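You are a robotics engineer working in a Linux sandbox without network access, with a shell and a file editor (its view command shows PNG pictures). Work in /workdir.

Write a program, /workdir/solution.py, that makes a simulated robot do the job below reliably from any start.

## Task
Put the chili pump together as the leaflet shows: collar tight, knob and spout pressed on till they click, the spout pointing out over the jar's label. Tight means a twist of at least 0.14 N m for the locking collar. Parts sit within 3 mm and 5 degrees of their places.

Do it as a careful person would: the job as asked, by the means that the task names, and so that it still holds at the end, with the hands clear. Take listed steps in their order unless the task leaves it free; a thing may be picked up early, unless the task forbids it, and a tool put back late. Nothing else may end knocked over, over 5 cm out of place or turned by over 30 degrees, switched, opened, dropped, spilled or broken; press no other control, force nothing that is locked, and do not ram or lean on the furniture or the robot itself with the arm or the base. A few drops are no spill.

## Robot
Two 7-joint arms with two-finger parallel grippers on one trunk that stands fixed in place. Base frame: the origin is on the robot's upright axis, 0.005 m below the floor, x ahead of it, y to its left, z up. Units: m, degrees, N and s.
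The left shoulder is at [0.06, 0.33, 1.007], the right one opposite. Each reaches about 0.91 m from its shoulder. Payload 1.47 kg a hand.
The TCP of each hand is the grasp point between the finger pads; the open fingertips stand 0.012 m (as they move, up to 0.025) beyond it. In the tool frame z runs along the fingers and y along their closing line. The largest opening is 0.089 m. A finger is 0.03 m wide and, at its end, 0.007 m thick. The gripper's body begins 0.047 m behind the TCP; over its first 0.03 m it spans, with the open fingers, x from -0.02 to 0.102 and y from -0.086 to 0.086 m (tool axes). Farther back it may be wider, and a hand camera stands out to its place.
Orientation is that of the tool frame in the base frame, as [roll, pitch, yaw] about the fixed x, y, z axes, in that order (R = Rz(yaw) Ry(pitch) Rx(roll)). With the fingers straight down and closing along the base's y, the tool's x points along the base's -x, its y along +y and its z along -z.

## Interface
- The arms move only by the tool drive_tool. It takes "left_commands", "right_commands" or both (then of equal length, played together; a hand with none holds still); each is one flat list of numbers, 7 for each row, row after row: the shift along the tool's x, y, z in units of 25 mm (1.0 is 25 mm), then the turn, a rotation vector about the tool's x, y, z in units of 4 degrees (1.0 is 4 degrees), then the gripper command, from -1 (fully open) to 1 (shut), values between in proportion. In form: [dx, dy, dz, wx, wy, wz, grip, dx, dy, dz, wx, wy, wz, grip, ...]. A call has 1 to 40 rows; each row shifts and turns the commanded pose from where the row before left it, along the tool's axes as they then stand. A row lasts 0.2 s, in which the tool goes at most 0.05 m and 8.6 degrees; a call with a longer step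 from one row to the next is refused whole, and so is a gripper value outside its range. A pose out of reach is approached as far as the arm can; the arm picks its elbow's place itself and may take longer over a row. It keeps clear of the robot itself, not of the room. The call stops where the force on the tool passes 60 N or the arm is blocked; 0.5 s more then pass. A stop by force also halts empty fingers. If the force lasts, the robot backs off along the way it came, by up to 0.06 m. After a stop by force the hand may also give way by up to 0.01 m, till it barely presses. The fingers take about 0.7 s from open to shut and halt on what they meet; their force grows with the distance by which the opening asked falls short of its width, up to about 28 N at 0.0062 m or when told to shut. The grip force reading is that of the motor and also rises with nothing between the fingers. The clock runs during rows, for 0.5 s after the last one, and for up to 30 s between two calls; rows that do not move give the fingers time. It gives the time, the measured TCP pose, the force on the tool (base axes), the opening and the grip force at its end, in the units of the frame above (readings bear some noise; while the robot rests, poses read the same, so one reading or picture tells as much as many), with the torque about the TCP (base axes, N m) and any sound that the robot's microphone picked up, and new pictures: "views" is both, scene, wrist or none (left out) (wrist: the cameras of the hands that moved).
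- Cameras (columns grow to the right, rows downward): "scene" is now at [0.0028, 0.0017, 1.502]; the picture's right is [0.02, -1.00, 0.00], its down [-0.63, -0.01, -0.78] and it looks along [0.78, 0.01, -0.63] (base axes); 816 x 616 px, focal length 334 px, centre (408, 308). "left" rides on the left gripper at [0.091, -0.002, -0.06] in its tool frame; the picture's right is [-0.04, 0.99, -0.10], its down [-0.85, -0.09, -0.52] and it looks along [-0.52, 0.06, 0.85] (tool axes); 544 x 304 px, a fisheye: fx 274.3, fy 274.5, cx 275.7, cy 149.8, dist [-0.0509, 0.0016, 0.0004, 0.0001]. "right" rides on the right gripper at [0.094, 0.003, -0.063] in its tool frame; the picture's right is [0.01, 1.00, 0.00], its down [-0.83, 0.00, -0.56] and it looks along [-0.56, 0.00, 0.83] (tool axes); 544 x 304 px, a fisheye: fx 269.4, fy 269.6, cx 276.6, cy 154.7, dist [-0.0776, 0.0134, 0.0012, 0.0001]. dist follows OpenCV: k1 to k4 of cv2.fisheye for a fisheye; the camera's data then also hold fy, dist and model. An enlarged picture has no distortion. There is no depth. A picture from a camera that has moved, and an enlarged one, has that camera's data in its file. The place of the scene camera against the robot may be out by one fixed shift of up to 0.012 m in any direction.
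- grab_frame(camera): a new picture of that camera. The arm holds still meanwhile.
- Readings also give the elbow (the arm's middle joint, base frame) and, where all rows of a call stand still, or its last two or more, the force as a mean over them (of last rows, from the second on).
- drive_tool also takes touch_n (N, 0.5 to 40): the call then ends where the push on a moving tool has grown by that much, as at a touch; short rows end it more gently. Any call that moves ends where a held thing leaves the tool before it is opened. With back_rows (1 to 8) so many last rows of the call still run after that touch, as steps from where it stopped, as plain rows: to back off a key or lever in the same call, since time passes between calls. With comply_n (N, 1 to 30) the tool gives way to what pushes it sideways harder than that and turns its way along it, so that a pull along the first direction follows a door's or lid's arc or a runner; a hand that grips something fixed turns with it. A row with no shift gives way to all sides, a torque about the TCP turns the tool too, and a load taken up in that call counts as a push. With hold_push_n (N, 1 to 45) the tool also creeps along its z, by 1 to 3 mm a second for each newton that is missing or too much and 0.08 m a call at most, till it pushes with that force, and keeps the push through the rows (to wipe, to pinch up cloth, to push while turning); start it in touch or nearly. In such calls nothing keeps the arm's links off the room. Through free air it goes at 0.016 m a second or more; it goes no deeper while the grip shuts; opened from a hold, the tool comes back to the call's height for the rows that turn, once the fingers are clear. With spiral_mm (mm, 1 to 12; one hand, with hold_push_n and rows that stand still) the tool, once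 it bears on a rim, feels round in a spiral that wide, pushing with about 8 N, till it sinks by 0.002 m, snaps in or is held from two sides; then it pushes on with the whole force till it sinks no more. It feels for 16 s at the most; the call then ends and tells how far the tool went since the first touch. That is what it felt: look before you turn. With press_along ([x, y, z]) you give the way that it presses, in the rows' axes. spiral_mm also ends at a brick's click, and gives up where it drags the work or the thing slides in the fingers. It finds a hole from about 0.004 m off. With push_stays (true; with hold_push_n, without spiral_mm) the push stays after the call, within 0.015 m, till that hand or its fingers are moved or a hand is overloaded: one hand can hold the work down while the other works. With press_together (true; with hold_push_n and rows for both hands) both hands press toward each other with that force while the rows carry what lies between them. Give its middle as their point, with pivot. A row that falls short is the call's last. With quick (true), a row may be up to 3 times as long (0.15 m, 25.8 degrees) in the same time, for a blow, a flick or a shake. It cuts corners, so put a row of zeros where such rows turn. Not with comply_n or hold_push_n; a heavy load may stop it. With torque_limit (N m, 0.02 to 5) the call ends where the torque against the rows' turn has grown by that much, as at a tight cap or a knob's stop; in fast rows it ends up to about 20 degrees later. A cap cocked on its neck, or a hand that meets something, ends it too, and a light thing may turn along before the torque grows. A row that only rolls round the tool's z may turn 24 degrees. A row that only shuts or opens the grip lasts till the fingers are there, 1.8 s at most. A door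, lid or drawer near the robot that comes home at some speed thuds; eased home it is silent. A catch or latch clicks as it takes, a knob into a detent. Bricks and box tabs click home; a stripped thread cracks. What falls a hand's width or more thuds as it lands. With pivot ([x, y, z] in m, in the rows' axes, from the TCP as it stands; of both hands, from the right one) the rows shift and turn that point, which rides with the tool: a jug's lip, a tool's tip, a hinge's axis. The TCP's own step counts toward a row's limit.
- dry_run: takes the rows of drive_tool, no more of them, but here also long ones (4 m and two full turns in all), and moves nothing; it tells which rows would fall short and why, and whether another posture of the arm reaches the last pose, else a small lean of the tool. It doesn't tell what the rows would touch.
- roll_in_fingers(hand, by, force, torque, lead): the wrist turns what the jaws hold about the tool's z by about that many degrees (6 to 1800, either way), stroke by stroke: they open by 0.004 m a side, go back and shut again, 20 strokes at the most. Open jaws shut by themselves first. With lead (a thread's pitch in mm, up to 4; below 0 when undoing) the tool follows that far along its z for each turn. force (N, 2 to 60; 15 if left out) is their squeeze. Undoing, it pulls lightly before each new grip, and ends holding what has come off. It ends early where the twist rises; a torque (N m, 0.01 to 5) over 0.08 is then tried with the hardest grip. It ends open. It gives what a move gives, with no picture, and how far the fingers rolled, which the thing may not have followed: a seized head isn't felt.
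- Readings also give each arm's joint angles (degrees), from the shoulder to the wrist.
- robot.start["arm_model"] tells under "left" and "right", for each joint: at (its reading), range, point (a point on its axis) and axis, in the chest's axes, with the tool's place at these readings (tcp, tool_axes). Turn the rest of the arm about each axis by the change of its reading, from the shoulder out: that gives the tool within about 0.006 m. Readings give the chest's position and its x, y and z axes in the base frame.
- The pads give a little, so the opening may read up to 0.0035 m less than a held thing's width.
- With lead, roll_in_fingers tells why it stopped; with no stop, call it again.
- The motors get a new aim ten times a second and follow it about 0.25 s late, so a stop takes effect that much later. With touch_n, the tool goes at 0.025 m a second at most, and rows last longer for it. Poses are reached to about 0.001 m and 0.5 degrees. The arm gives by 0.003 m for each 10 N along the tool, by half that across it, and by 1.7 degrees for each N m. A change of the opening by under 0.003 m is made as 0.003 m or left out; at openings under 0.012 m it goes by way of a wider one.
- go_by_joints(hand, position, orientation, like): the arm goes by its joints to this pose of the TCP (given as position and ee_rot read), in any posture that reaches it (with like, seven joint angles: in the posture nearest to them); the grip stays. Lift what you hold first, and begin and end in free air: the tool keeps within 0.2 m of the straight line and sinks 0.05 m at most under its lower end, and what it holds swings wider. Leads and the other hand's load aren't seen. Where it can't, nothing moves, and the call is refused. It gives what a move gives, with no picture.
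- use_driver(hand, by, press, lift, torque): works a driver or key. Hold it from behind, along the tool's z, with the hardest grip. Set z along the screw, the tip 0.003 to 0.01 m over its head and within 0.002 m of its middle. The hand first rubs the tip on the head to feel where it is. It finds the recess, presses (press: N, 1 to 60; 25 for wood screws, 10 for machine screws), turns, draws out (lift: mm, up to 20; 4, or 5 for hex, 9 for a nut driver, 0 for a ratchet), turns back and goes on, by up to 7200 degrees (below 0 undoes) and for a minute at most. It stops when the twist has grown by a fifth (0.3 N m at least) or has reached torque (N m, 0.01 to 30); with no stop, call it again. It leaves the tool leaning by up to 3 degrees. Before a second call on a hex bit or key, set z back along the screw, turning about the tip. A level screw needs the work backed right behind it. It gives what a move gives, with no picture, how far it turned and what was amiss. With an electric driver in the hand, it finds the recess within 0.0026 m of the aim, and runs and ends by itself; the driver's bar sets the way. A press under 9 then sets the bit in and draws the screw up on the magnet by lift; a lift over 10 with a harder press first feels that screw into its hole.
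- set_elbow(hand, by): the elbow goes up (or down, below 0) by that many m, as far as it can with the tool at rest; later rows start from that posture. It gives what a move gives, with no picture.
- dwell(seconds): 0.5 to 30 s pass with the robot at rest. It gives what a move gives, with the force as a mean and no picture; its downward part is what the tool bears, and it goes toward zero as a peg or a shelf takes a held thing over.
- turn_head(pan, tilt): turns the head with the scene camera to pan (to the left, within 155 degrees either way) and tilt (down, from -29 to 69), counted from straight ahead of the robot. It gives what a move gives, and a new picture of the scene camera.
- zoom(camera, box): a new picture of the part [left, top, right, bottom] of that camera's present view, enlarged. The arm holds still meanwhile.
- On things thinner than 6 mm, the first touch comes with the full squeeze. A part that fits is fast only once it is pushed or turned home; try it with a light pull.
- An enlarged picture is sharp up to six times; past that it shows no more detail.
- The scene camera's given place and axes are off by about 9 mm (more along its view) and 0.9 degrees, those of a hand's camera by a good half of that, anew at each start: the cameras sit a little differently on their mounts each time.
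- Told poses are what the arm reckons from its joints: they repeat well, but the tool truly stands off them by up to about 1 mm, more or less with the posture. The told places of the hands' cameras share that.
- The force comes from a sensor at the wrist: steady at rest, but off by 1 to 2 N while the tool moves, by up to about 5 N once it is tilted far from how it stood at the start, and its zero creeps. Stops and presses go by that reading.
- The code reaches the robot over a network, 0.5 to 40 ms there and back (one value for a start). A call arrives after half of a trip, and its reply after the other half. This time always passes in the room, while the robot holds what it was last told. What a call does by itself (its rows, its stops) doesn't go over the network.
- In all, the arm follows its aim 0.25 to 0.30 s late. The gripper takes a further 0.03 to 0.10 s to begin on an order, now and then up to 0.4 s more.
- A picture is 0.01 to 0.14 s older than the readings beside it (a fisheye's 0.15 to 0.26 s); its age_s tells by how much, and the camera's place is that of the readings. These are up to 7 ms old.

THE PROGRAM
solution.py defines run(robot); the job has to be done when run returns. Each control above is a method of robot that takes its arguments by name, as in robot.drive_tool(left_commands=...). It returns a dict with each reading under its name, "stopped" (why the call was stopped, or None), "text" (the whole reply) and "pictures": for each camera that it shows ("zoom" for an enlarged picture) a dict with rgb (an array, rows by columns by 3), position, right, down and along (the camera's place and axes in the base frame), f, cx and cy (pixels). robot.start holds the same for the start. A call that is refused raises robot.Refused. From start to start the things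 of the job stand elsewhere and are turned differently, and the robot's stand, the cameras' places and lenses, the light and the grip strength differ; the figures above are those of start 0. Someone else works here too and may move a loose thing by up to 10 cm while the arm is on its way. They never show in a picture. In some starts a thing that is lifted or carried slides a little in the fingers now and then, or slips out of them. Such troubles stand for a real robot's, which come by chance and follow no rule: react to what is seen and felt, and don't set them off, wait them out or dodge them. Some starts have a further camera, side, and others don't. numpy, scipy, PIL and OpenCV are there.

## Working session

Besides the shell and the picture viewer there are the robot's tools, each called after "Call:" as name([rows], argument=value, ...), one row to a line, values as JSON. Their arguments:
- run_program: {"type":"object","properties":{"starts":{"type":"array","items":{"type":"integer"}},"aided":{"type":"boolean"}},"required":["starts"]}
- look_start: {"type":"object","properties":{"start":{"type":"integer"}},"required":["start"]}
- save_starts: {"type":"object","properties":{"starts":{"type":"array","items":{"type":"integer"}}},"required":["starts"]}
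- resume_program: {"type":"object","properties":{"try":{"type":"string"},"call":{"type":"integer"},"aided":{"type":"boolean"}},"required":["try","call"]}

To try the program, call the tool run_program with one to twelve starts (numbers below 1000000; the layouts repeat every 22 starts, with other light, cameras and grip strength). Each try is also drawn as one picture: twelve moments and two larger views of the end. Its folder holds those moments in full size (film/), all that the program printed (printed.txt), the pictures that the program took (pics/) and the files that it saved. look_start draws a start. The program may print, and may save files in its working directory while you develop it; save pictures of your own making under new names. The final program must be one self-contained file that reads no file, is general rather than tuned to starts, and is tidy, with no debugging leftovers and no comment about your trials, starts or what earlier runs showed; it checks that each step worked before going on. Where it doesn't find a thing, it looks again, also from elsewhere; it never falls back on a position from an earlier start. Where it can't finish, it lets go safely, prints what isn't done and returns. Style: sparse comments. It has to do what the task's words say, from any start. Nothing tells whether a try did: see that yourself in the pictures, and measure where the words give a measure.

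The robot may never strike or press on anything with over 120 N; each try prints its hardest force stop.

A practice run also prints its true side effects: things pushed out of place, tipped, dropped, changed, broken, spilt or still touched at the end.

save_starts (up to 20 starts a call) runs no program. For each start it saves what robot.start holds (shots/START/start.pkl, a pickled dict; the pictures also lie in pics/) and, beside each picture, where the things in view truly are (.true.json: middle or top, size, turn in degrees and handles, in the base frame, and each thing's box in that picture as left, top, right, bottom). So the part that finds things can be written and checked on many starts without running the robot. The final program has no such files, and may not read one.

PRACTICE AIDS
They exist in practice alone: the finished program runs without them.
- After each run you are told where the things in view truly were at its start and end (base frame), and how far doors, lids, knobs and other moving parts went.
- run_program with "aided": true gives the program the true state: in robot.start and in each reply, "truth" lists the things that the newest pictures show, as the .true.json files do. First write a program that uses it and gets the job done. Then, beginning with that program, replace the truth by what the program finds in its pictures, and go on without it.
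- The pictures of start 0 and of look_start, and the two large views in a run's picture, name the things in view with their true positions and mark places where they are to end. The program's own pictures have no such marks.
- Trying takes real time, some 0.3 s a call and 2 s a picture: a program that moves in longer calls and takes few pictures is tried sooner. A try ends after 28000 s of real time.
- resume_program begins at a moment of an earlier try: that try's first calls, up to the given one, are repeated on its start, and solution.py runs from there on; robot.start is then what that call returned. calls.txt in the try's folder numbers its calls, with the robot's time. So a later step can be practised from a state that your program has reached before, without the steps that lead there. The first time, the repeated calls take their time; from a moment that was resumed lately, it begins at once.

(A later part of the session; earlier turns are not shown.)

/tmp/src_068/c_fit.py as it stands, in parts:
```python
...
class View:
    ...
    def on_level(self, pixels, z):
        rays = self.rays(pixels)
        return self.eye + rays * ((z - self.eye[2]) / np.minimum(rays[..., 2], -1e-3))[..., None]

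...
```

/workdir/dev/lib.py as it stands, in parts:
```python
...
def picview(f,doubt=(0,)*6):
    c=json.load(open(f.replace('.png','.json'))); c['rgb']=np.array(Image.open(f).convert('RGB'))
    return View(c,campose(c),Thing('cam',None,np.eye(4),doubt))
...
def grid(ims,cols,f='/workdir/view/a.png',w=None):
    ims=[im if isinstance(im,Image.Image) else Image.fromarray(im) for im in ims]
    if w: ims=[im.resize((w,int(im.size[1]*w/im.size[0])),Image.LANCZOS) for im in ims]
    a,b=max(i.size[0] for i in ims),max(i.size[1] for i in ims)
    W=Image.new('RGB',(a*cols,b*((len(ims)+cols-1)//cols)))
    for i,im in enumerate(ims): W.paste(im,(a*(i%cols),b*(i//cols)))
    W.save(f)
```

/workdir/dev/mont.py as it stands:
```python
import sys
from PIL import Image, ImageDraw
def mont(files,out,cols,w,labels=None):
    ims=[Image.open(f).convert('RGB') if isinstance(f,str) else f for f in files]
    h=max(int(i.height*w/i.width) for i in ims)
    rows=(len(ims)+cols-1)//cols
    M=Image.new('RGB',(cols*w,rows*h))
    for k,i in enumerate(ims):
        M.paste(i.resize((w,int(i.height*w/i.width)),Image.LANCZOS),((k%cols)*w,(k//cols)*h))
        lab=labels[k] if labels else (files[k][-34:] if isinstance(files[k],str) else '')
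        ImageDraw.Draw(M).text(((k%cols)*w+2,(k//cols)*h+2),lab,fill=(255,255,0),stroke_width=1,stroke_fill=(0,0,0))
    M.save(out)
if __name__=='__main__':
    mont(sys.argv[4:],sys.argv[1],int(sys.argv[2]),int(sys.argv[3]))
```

Call:
run_program(starts=[222,223,224,225,226,227,228,229,230,231,232,233])

```text
start 222: the program ran to its end; ended at 277 s after 246 calls; force stops 0; side effects: none; picture: runs/068_start222/film.png
truly, at the start (base frame, m): pump jar middle [0.688, 0.164, 0.808], turned -40.0 degrees; pump body middle [0.66, 0.007, 0.837], turned 94.0 degrees; pump plunger middle [0.718, -0.089, 0.806], turned 130.0 degrees; locking collar middle [0.628, -0.095, 0.765], turned 15.0 degrees; plunger knob middle [0.553, -0.007, 0.757], turned 130.0 degrees; pump spout middle [0.705, -0.184, 0.764], turned -92.0 degrees
truly, at the end (base frame, m): pump jar middle [0.688, 0.164, 0.808], turned -39.0 degrees; pump body middle [0.687, 0.164, 0.844], turned -39.0 degrees; pump plunger middle [0.802, 0.175, 0.758], turned -13.0 degrees; locking collar middle [0.628, -0.095, 0.765], turned 15.0 degrees; plunger knob middle [0.553, -0.007, 0.757], turned 130.0 degrees; pump spout middle [0.705, -0.184, 0.764], turned -92.0 degrees
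Stopped: no hand can take the plunger.
Not done: plunger, collar, knob, spout.

start 223: the program ran to its end; ended at 720 s after 525 calls; force stops 0; side effects: none; picture: runs/068_start223/film.png
truly, at the start (base frame, m): pump jar middle [0.618, 0.017, 0.803], turned 100.0 degrees; pump body middle [0.59, -0.163, 0.831], turned 68.0 degrees; pump plunger middle [0.618, -0.277, 0.8], turned -96.0 degrees; locking collar middle [0.512, -0.245, 0.76], turned -152.0 degrees; plunger knob middle [0.482, -0.298, 0.762], turned -166.0 degrees; pump spout middle [0.596, -0.412, 0.753], turned -116.0 degrees; pump parts board middle [0.581, -0.245, 0.758], turned -108.0 degrees
truly, at the end (base frame, m): pump jar middle [0.618, 0.017, 0.803], turned 100.0 degrees; pump body middle [0.618, 0.017, 0.838], turned 100.0 degrees; pump plunger middle [0.594, 0.012, 0.919], turned -71.0 degrees; locking collar middle [0.594, 0.013, 0.915], turned -122.0 degrees; plunger knob middle [0.594, 0.012, 0.969], turned -66.0 degrees; pump spout middle [0.682, 0.028, 0.906], turned 100.0 degrees
The pump is put together.

start 224: the program ran to its end; ended at 768 s after 572 calls; force stops 0; side effects: none; picture: runs/068_start224/film.png
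truly, at the start (base frame, m): pump jar middle [0.715, 0.149, 0.805], turned 136.0 degrees; pump body middle [0.695, -0.054, 0.834], turned -155.0 degrees; pump plunger middle [0.744, -0.171, 0.803], turned -25.0 degrees; locking collar middle [0.687, -0.178, 0.762], turned 142.0 degrees; plunger knob middle [0.612, -0.253, 0.764], turned 85.0 degrees; pump spout middle [0.703, -0.302, 0.756], turned -147.0 degrees; pump parts board middle [0.7, -0.147, 0.76], turned -94.0 degrees
truly, at the end (base frame, m): pump jar middle [0.729, 0.147, 0.805], turned 132.0 degrees; pump body middle [0.729, 0.147, 0.841], turned 132.0 degrees; pump plunger middle [0.71, 0.131, 0.922], turned 33.0 degrees; locking collar middle [0.711, 0.13, 0.917], turned 130.0 degrees; plunger knob middle [0.71, 0.131, 0.971], turned 63.0 degrees; pump spout middle [0.777, 0.191, 0.908], turned 134.0 degrees
The pump is put together.

start 225: the program ran to its end; ended at 694 s after 522 calls; force stops 0; side effects: none; picture: runs/068_start225/film.png
truly, at the start (base frame, m): pump jar middle [0.644, 0.246, 0.806], turned -9.0 degrees; pump body middle [0.689, 0.036, 0.835], turned -127.0 degrees; pump plunger middle [0.694, -0.081, 0.804], turned -55.0 degrees; locking collar middle [0.555, -0.023, 0.759], turned -111.0 degrees; plunger knob middle [0.595, -0.178, 0.765], turned -73.0 degrees; pump spout middle [0.722, -0.18, 0.759], turned 32.0 degrees; pump parts board middle [0.656, -0.069, 0.761], turned -120.0 degrees
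truly, at the end (base frame, m): pump jar middle [0.646, 0.246, 0.806], turned -10.0 degrees; pump body middle [0.646, 0.247, 0.842], turned -9.0 degrees; pump plunger middle [0.65, 0.271, 0.923], turned -35.0 degrees; locking collar middle [0.65, 0.271, 0.919], turned -23.0 degrees; plunger knob middle [0.65, 0.271, 0.973], turned -22.0 degrees; pump spout middle [0.635, 0.183, 0.91], turned -10.0 degrees
The pump is put together.

start 226: the program ran to its end; ended at 762 s after 551 calls; force stops 0; side effects: none; picture: runs/068_start226/film.png
truly, at the start (base frame, m): pump jar middle [0.659, 0.199, 0.801], turned -153.0 degrees; pump body middle [0.646, -0.005, 0.829], turned 105.0 degrees; pump plunger middle [0.695, -0.071, 0.798], turned 125.0 degrees; locking collar middle [0.73, -0.124, 0.758], turned 29.0 degrees; plunger knob middle [0.523, -0.188, 0.75], turned 76.0 degrees; pump spout middle [0.649, -0.154, 0.757], turned -33.0 degrees
truly, at the end (base frame, m): pump jar middle [0.659, 0.198, 0.801], turned -155.0 degrees; pump body middle [0.66, 0.197, 0.836], turned -155.0 degrees; pump plunger middle [0.671, 0.175, 0.917], turned 134.0 degrees; locking collar middle [0.67, 0.175, 0.913], turned 15.0 degrees; plunger knob middle [0.671, 0.175, 0.967], turned 131.0 degrees; pump spout middle [0.632, 0.256, 0.904], turned -154.0 degrees
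The pump is put together.

start 227: the program ran to its end; ended at 710 s after 515 calls; force stops 0; side effects: none; picture: runs/068_start227/film.png
truly, at the start (base frame, m): pump jar middle [0.638, 0.122, 0.805], turned -135.0 degrees; pump body middle [0.616, -0.068, 0.833], turned 103.0 degrees; pump plunger middle [0.684, -0.142, 0.802], turned 7.0 degrees; locking collar middle [0.738, -0.136, 0.759], turned -7.0 degrees; plunger knob middle [0.601, -0.193, 0.764], turned -100.0 degrees; pump spout middle [0.728, -0.227, 0.758], turned -4.0 degrees; pump parts board middle [0.636, -0.129, 0.76], turned -81.0 degrees
truly, at the end (base frame, m): pump jar middle [0.643, 0.115, 0.805], turned -137.0 degrees; pump body middle [0.642, 0.115, 0.84], turned -137.0 degrees; pump plunger middle [0.659, 0.096, 0.921], turned 50.0 degrees; locking collar middle [0.659, 0.097, 0.917], turned 22.0 degrees; plunger knob middle [0.659, 0.096, 0.971], turned -72.0 degrees; pump spout middle [0.598, 0.162, 0.908], turned -138.0 degrees
The pump is put together.

start 228: the program ran to its end; ended at 615 s after 505 calls; force stops 0; side effects: none; picture: runs/068_start228/film.png
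truly, at the start (base frame, m): pump jar middle [0.527, 0.41, 0.807], turned -163.0 degrees; pump body middle [0.571, 0.249, 0.836], turned -74.0 degrees; pump plunger middle [0.645, 0.158, 0.805], turned -151.0 degrees; locking collar middle [0.722, 0.125, 0.759], turned 45.0 degrees; plunger knob middle [0.626, 0.104, 0.766], turned -1.0 degrees; pump spout middle [0.696, 0.028, 0.753], turned 100.0 degrees; pump leaflet middle [0.753, 0.601, 0.877], turned -93.0 degrees; pump parts board middle [0.597, 0.166, 0.762], turned -76.0 degrees
truly, at the end (base frame, m): pump jar middle [0.536, 0.412, 0.807], turned -162.0 degrees; pump body middle [0.536, 0.412, 0.843], turned -162.0 degrees; pump plunger middle [0.543, 0.389, 0.924], turned -134.0 degrees; locking collar middle [0.543, 0.389, 0.919], turned 69.0 degrees; plunger knob middle [0.543, 0.389, 0.973], turned -30.0 degrees; pump spout middle [0.516, 0.474, 0.91], turned -162.0 degrees
The pump is put together.

start 229: the program ran to its end; ended at 2196 s after 1086 calls; force stops 0; side effects: chili spout on the floor; picture: runs/068_start229/film.png
truly, at the start (base frame, m): pump jar middle [0.727, 0.158, 0.797], turned -60.0 degrees; pump body middle [0.702, -0.05, 0.826], turned 84.0 degrees; pump plunger middle [0.746, -0.142, 0.795], turned 91.0 degrees; locking collar middle [0.657, -0.154, 0.754], turned -63.0 degrees; plunger knob middle [0.58, -0.232, 0.746], turned -54.0 degrees; pump spout middle [0.692, -0.304, 0.743], turned -149.0 degrees; pump parts board middle [0.704, -0.116, 0.752], turned -98.0 degrees
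truly, at the end (base frame, m): pump jar middle [0.743, 0.153, 0.797], turned -65.0 degrees; pump body middle [0.743, 0.152, 0.833], turned -66.0 degrees; pump plunger middle [0.766, 0.163, 0.914], turned 84.0 degrees; locking collar middle [0.766, 0.163, 0.909], turned -30.0 degrees; plunger knob middle [0.766, 0.163, 0.963], turned -91.0 degrees; pump spout middle [0.459, -0.656, 0.003], turned 120.0 degrees
Stopped: the spout was not found.
Not done: spout.

start 230: the program ran to its end; ended at 904 s after 715 calls; force stops 0; side effects: none; picture: runs/068_start230/film.png
truly, at the start (base frame, m): pump jar middle [0.692, 0.163, 0.807], turned 66.0 degrees; pump body middle [0.714, -0.018, 0.835], turned -27.0 degrees; pump plunger middle [0.717, -0.138, 0.804], turned -107.0 degrees; locking collar middle [0.58, -0.029, 0.764], turned -4.0 degrees; plunger knob middle [0.616, -0.165, 0.766], turned -54.0 degrees; pump spout middle [0.71, -0.257, 0.759], turned -52.0 degrees
truly, at the end (base frame, m): pump jar middle [0.694, 0.163, 0.807], turned 65.0 degrees; pump body middle [0.694, 0.163, 0.842], turned 65.0 degrees; pump plunger middle [0.671, 0.174, 0.923], turned -75.0 degrees; locking collar middle [0.671, 0.174, 0.919], turned -14.0 degrees; plunger knob middle [0.671, 0.174, 0.973], turned -33.0 degrees; pump spout middle [0.753, 0.136, 0.91], turned 66.0 degrees
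The pump is put together.

start 231: the program ran to its end; ended at 719 s after 520 calls; force stops 0; side effects: none; picture: runs/068_start231/film.png
truly, at the start (base frame, m): pump jar middle [0.625, 0.007, 0.797], turned -54.0 degrees; pump body middle [0.573, -0.175, 0.825], turned 75.0 degrees; pump plunger middle [0.602, -0.278, 0.794], turned 100.0 degrees; locking collar middle [0.476, -0.275, 0.754], turned -22.0 degrees; plunger knob middle [0.473, -0.342, 0.756], turned 34.0 degrees; pump spout middle [0.664, -0.39, 0.743], turned 11.0 degrees; pump parts board middle [0.561, -0.249, 0.752], turned -101.0 degrees
truly, at the end (base frame, m): pump jar middle [0.626, 0.007, 0.797], turned -54.0 degrees; pump body middle [0.626, 0.007, 0.832], turned -55.0 degrees; pump plunger middle [0.646, 0.022, 0.913], turned 151.0 degrees; locking collar middle [0.646, 0.022, 0.909], turned -31.0 degrees; plunger knob middle [0.646, 0.022, 0.963], turned 10.0 degrees; pump spout middle [0.573, -0.03, 0.9], turned -54.0 degrees
The pump is put together.

start 232: the program ran to its end; ended at 770 s after 566 calls; force stops 0; side effects: none; picture: runs/068_start232/film.png
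truly, at the start (base frame, m): pump jar middle [0.653, 0.182, 0.808], turned -117.0 degrees; pump body middle [0.616, -0.025, 0.837], turned 81.0 degrees; pump plunger middle [0.671, -0.123, 0.806], turned 18.0 degrees; locking collar middle [0.59, -0.161, 0.765], turned -81.0 degrees; plunger knob middle [0.74, -0.09, 0.757], turned -1.0 degrees; pump spout middle [0.748, -0.234, 0.754], turned -7.0 degrees
truly, at the end (base frame, m): pump jar middle [0.653, 0.182, 0.808], turned -117.0 degrees; pump body middle [0.653, 0.182, 0.844], turned -117.0 degrees; pump plunger middle [0.675, 0.17, 0.925], turned 37.0 degrees; locking collar middle [0.675, 0.17, 0.92], turned -44.0 degrees; plunger knob middle [0.675, 0.17, 0.974], turned 61.0 degrees; pump spout middle [0.595, 0.211, 0.911], turned -117.0 degrees
The pump is put together.

start 233: the program ran to its end; ended at 727 s after 525 calls; force stops 0; side effects: none; picture: runs/068_start233/film.png
truly, at the start (base frame, m): pump jar middle [0.614, 0.053, 0.797], turned 127.0 degrees; pump body middle [0.605, -0.096, 0.825], turned -87.0 degrees; pump plunger middle [0.659, -0.197, 0.794], turned 169.0 degrees; locking collar middle [0.705, -0.225, 0.754], turned -155.0 degrees; plunger knob middle [0.602, -0.188, 0.756], turned -48.0 degrees; pump spout middle [0.58, -0.356, 0.743], turned 171.0 degrees; pump parts board middle [0.613, -0.18, 0.752], turned -86.0 degrees
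truly, at the end (base frame, m): pump jar middle [0.623, 0.049, 0.797], turned 125.0 degrees; pump body middle [0.623, 0.05, 0.832], turned 125.0 degrees; pump plunger middle [0.602, 0.035, 0.913], turned -171.0 degrees; locking collar middle [0.602, 0.035, 0.909], turned -131.0 degrees; plunger knob middle [0.602, 0.035, 0.963], turned -28.0 degrees; pump spout middle [0.676, 0.087, 0.9], turned 125.0 degrees
The pump is put together.
```

```bash
cd /workdir; python dev/ends.py 068 | cut -c1-190; python - <<'E'
import re
for s,(a,b) in ((222,(180,246)),(229,(440,640))):
    L=[l.split() for l in open(f'/workdir/runs/068_start{s}/calls.txt')]
    print(s,' '.join(f"{l[0]}:{l[1]}{l[3][0]}" for l in L[a:b] if l[3]!='zoom'))
E
```

```text
068_start222   body 0.11 | collar 0.18 side 3.7 high +3.3 tilt 1.8 | knob 0.41 side 0.4 high +1.0 tilt 0.8 | spout 0.22 side 3.8 high -8.5 tilt 14.2 yaw +8.6 nger, collar, knob, spout.
068_start223   body 0.90 | collar 0.86 side 0.4 high -0.2 tilt 1.2 | knob 0.68 side 0.5 high +1.3 tilt 3.3 | spout 0.81 side 0.3 high +0.2 tilt 0.4 yaw -0.1 The pump is put together.
068_start224   body 0.88 | collar 0.92 side 0.1 high -0.5 tilt 0.6 | knob 0.82 side 0.7 high +0.8 tilt 1.8 | spout 0.76 side 0.3 high +0.4 tilt 0.3 yaw +2.1 The pump is put together.
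068_start225   body 0.87 | collar 0.87 side 0.1 high -0.8 tilt 0.5 | knob 0.76 side 0.6 high +0.9 tilt 0.6 | spout 0.74 side 0.6 high +0.6 tilt 1.1 yaw -0.6 The pump is put together.
068_start226   body 0.91 | collar 0.93 side 0.1 high -0.8 tilt 0.5 | knob 0.82 side 0.1 high +0.5 tilt 1.8 | spout 0.81 side 0.4 high -0.0 tilt 0.1 yaw +0.9 The pump is put together.
068_start227   body 0.90 | collar 0.92 side 0.1 high -1.1 tilt 0.6 | knob 0.85 side 0.5 high +0.1 tilt 2.3 | spout 0.76 side 0.1 high +0.4 tilt 0.3 yaw -0.5 The pump is put together.
068_start228   body 0.88 | collar 0.93 side 0.1 high -0.8 tilt 0.7 | knob 0.79 side 0.4 high +0.4 tilt 2.7 | spout 0.74 side 0.3 high -0.1 tilt 0.2 yaw +0.2 The pump is put together.
068_start229   body 0.13 | collar 0.12 side 0.7 high +0.7 tilt 4.6 | knob 0.01 side 1.5 high -0.6 tilt 3.6 | spout 0.03 side 2.9 high +4.9 tilt 12.9 yaw +2.5 ot found. Not done: spout.
068_start230   body 0.89 | collar 0.92 side 0.3 high -1.1 tilt 0.7 | knob 0.74 side 0.5 high +0.1 tilt 1.3 | spout 0.81 side 0.4 high +0.4 tilt 0.3 yaw +0.8 The pump is put together.
068_start231   body 0.85 | collar 0.92 side 0.1 high -0.7 tilt 0.4 | knob 0.87 side 0.2 high +0.6 tilt 1.9 | spout 0.76 side 0.2 high -0.3 tilt 0.2 yaw +0.4 The pump is put together.
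068_start232   body 0.90 | collar 0.93 side 0.2 high -0.6 tilt 0.6 | knob 0.86 side 0.4 high +0.8 tilt 0.9 | spout 0.86 side 0.2 high +0.4 tilt 0.1 yaw +0.8 The pump is put together.
068_start233   body 0.88 | collar 0.88 side 0.2 high -0.7 tilt 0.7 | knob 0.82 side 0.0 high +0.6 tilt 0.7 | spout 0.87 side 0.6 high +0.4 tilt 0.4 yaw +0.0 The pump is put together.
222 181:204.7d 203:213.0d 204:214.0g 205:222.7d 206:225.2d 210:226.7d 211:229.8d 212:231.0d 213:232.7d 217:236.8d 224:245.8d 225:247.3d
229 441:699.1d 442:700.5d 443:704.6d 447:705.8d 448:707.5d 449:711.6d 450:713.4d 451:714.6d 452:718.5d 456:719.9d 457:721.6d 458:725.8d 459:727.5d 460:728.7d 461:732.8d 465:734.2d 466:735.9d 467:740.1d 468:741.8d 469:743.4d 470:747.4d 474:748.5d 475:749.6d 476:753.8d 477:755.6d 478:756.7d 479:760.7d 483:761.8d 484:763.2d 485:767.4d 486:769.1d 487:770.3d 488:774.5d 492:775.6d 493:777.3d 494:781.5d 495:783.2d 496:784.4d 497:788.3d 501:789.7d 502:791.4d 503:795.5d 504:797.3d 505:798.5d 506:802.4d 510:803.8d 511:805.1d 512:806.5d 513:808.3d 514:809.9d 515:811.4d 519:812.5d 520:814.3d 521:815.4d 522:816.6d 523:818.4d 524:819.5d 525:820.7d 526:821.6d 527:823.8d 542:827.2d 543:835.8d 544:836.7d 551:842.2d 552:843.4g 553:844.4g 554:853.0d 555:856.9d 556:858.3d 557:859.6g 558:860.6g 559:869.2d 560:876.2d 567:878.2d 568:887.0d 569:894.1d 570:895.5d 571:904.5d 572:913.1d 573:916.5d 574:917.4d 581:919.0d 582:922.2d 583:923.8d 584:925.5d 588:927.2g 589:935.8d 590:944.4d 591:945.7d 595:946.9d 596:950.8d 597:952.1d 598:953.3d 599:955.0d 609:957.4d 610:965.4d 614:966.7d 615:968.4d 616:969.6d 617:972.6d 618:975.5d 619:977.3d 620:979.2d 630:991.2d 631:992.3g 632:1000.5d 633:1002.0d 634:1010.7d 635:1014.6d
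```

View /workdir/runs/068_start222/film.png

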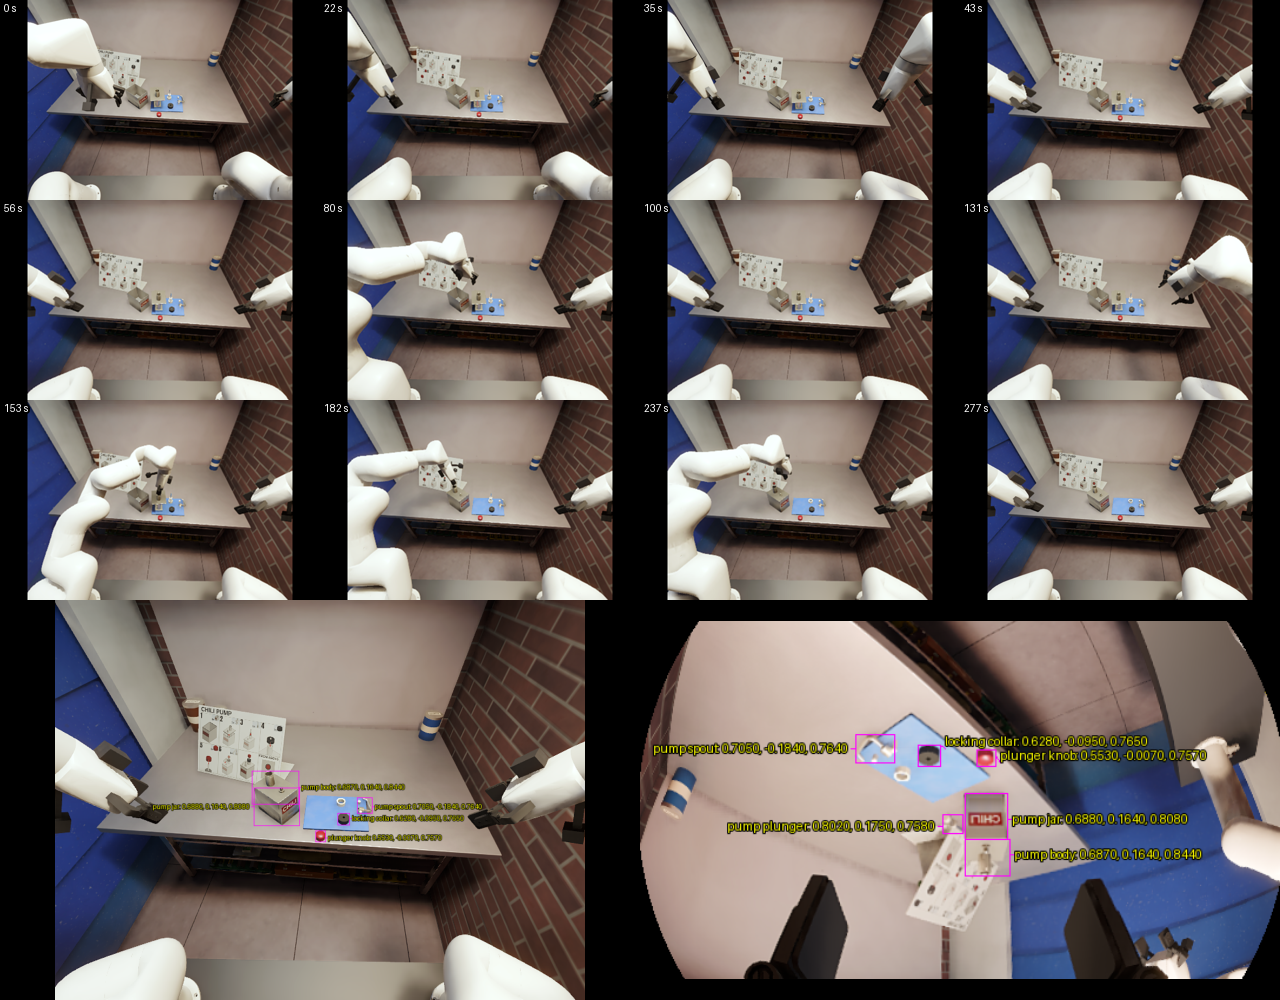

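View /workdir/runs/068_start229/film.png

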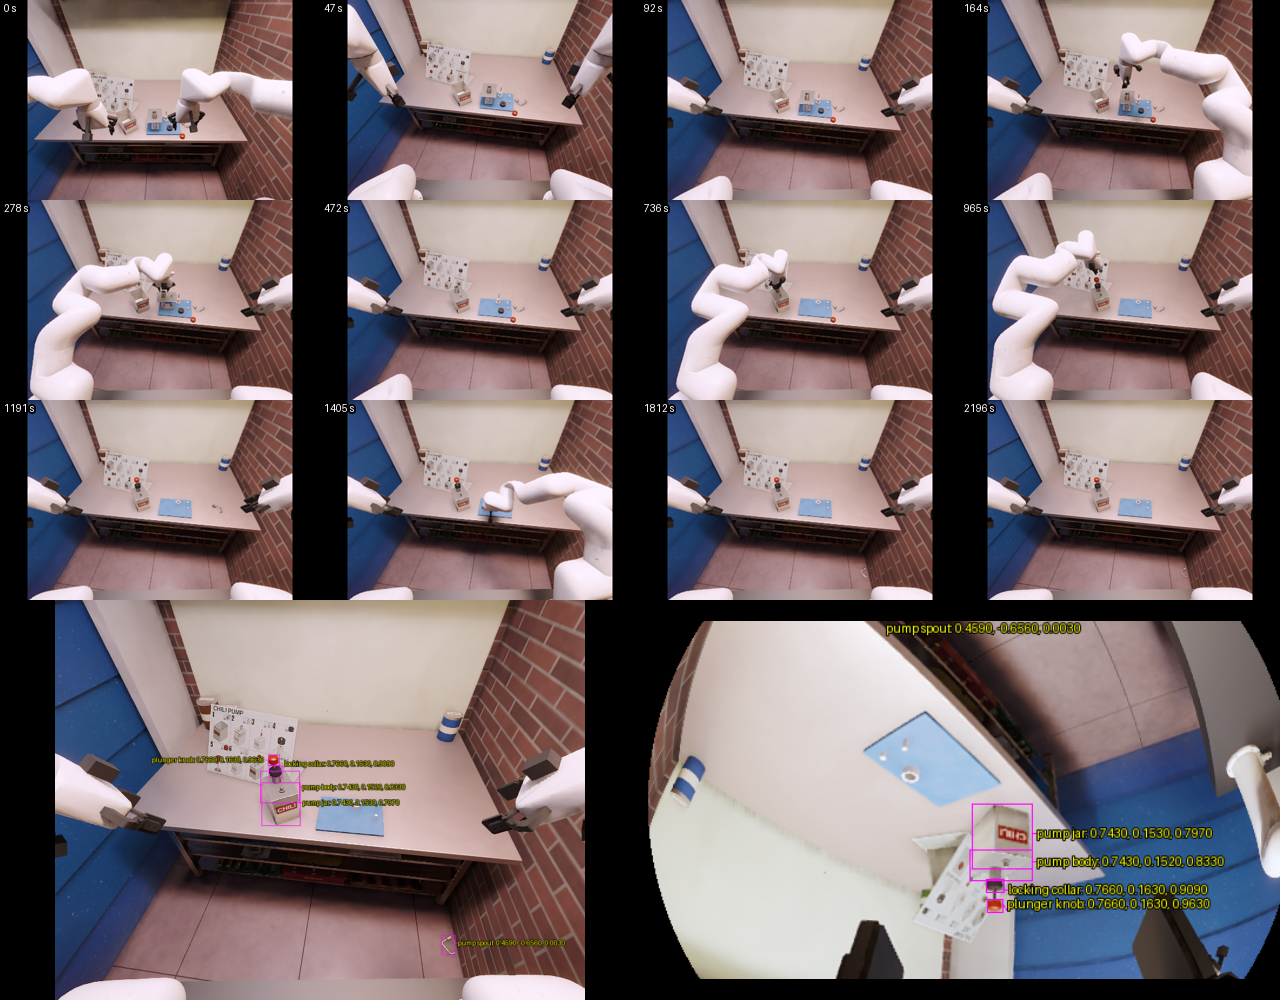

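```bash
cd /workdir && python - <<'E'
exec(open('/workdir/dev/lib.py').read())
from PIL import ImageDraw
d='/workdir/runs/068_start229'
L=[l.split() for l in open(d+'/calls.txt')]
Z=[l for l in L if l[3]=='zoom']
fs=sorted(glob.glob(d+'/pics/*_zoom.png'), key=lambda f:int(os.path.basename(f).split('_')[0]))
print(len(Z),len(fs))
print(' '.join(f"{l[0]}:{float(l[1]):.0f}{l[3][0]}" for l in L[640:] if l[3]!='zoom'))
ims=[];last=0
for z,f in zip(Z[::-1],fs[::-1]):
    im=Image.open(f); t=float(z[1])
    if im.size[0]>600 and 1060<t<1800 and abs(t-last)>9:
        last=t; v=picview(f); c=v.on_level(v.size/2,.745)
        im=im.convert('RGB').resize((264,200)); ImageDraw.Draw(im).text((2,2),f'{z[0]} {t:.0f}s {c[:2].round(2)}',fill=(255,255,0),stroke_width=1,stroke_fill=0); ims.append(im)
print(len(ims)); grid(ims[::-1],6)
E
```

```text
697 697
642:1016d 643:1019d 644:1021d 645:1022d 649:1028d 655:1037d 656:1042d 657:1044d 670:1053d 671:1061d 672:1064d 673:1066d 680:1067d 681:1070d 682:1071d 683:1073d 689:1082d 690:1085d 691:1087d 704:1096d 705:1105d 706:1108d 713:1110d 714:1113d 715:1114d 716:1116d 720:1122g 721:1126d 725:1129d 726:1130d 727:1132d 728:1134d 734:1141d 735:1144d 739:1145d 740:1149d 741:1150d 742:1152d 746:1157g 747:1166d 748:1168d 752:1172d 753:1174d 754:1175d 755:1177d 761:1178g 762:1179g 763:1180g 764:1189d 765:1191d 766:1192d 779:1201d 780:1210d 781:1211d 785:1212d 786:1216d 787:1217d 788:1218d 792:1224g 793:1232d 799:1242d 800:1248d 801:1250d 814:1260d 815:1268d 816:1273d 823:1275d 824:1278d 825:1279d 826:1281d 830:1289d 834:1293d 835:1294d 836:1295d 837:1297d 843:1299d 844:1307d 845:1315d 846:1316d 847:1325d 848:1331d 855:1333d 856:1336d 857:1337d 858:1339d 862:1343d 868:1352d 869:1357d 870:1359d 883:1371d 884:1381d 885:1389d 886:1392d 893:1393d 894:1396d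 895:1398d 896:1399d 900:1405g 901:1413d 902:1418d 908:1419g 909:1420g 910:1429d 911:1431d 912:1433d 946:1564d 947:1565d 954:1604d 955:1605d 956:1613d 960:1645d 961:1646d 980:1739d 987:1772d 988:1773d 989:1781d 993:1812d 994:1813d 1028:1954d 1029:1954d 1036:1988d 1037:1989d 1038:1990d 1039:1998d 1043:2026d 1044:2027d 1069:2120d 1070:2121d 1077:2154d 1078:2155d 1079:2156d 1080:2165d 1084:2194d 1085:2195d 1086:2196d
33
```

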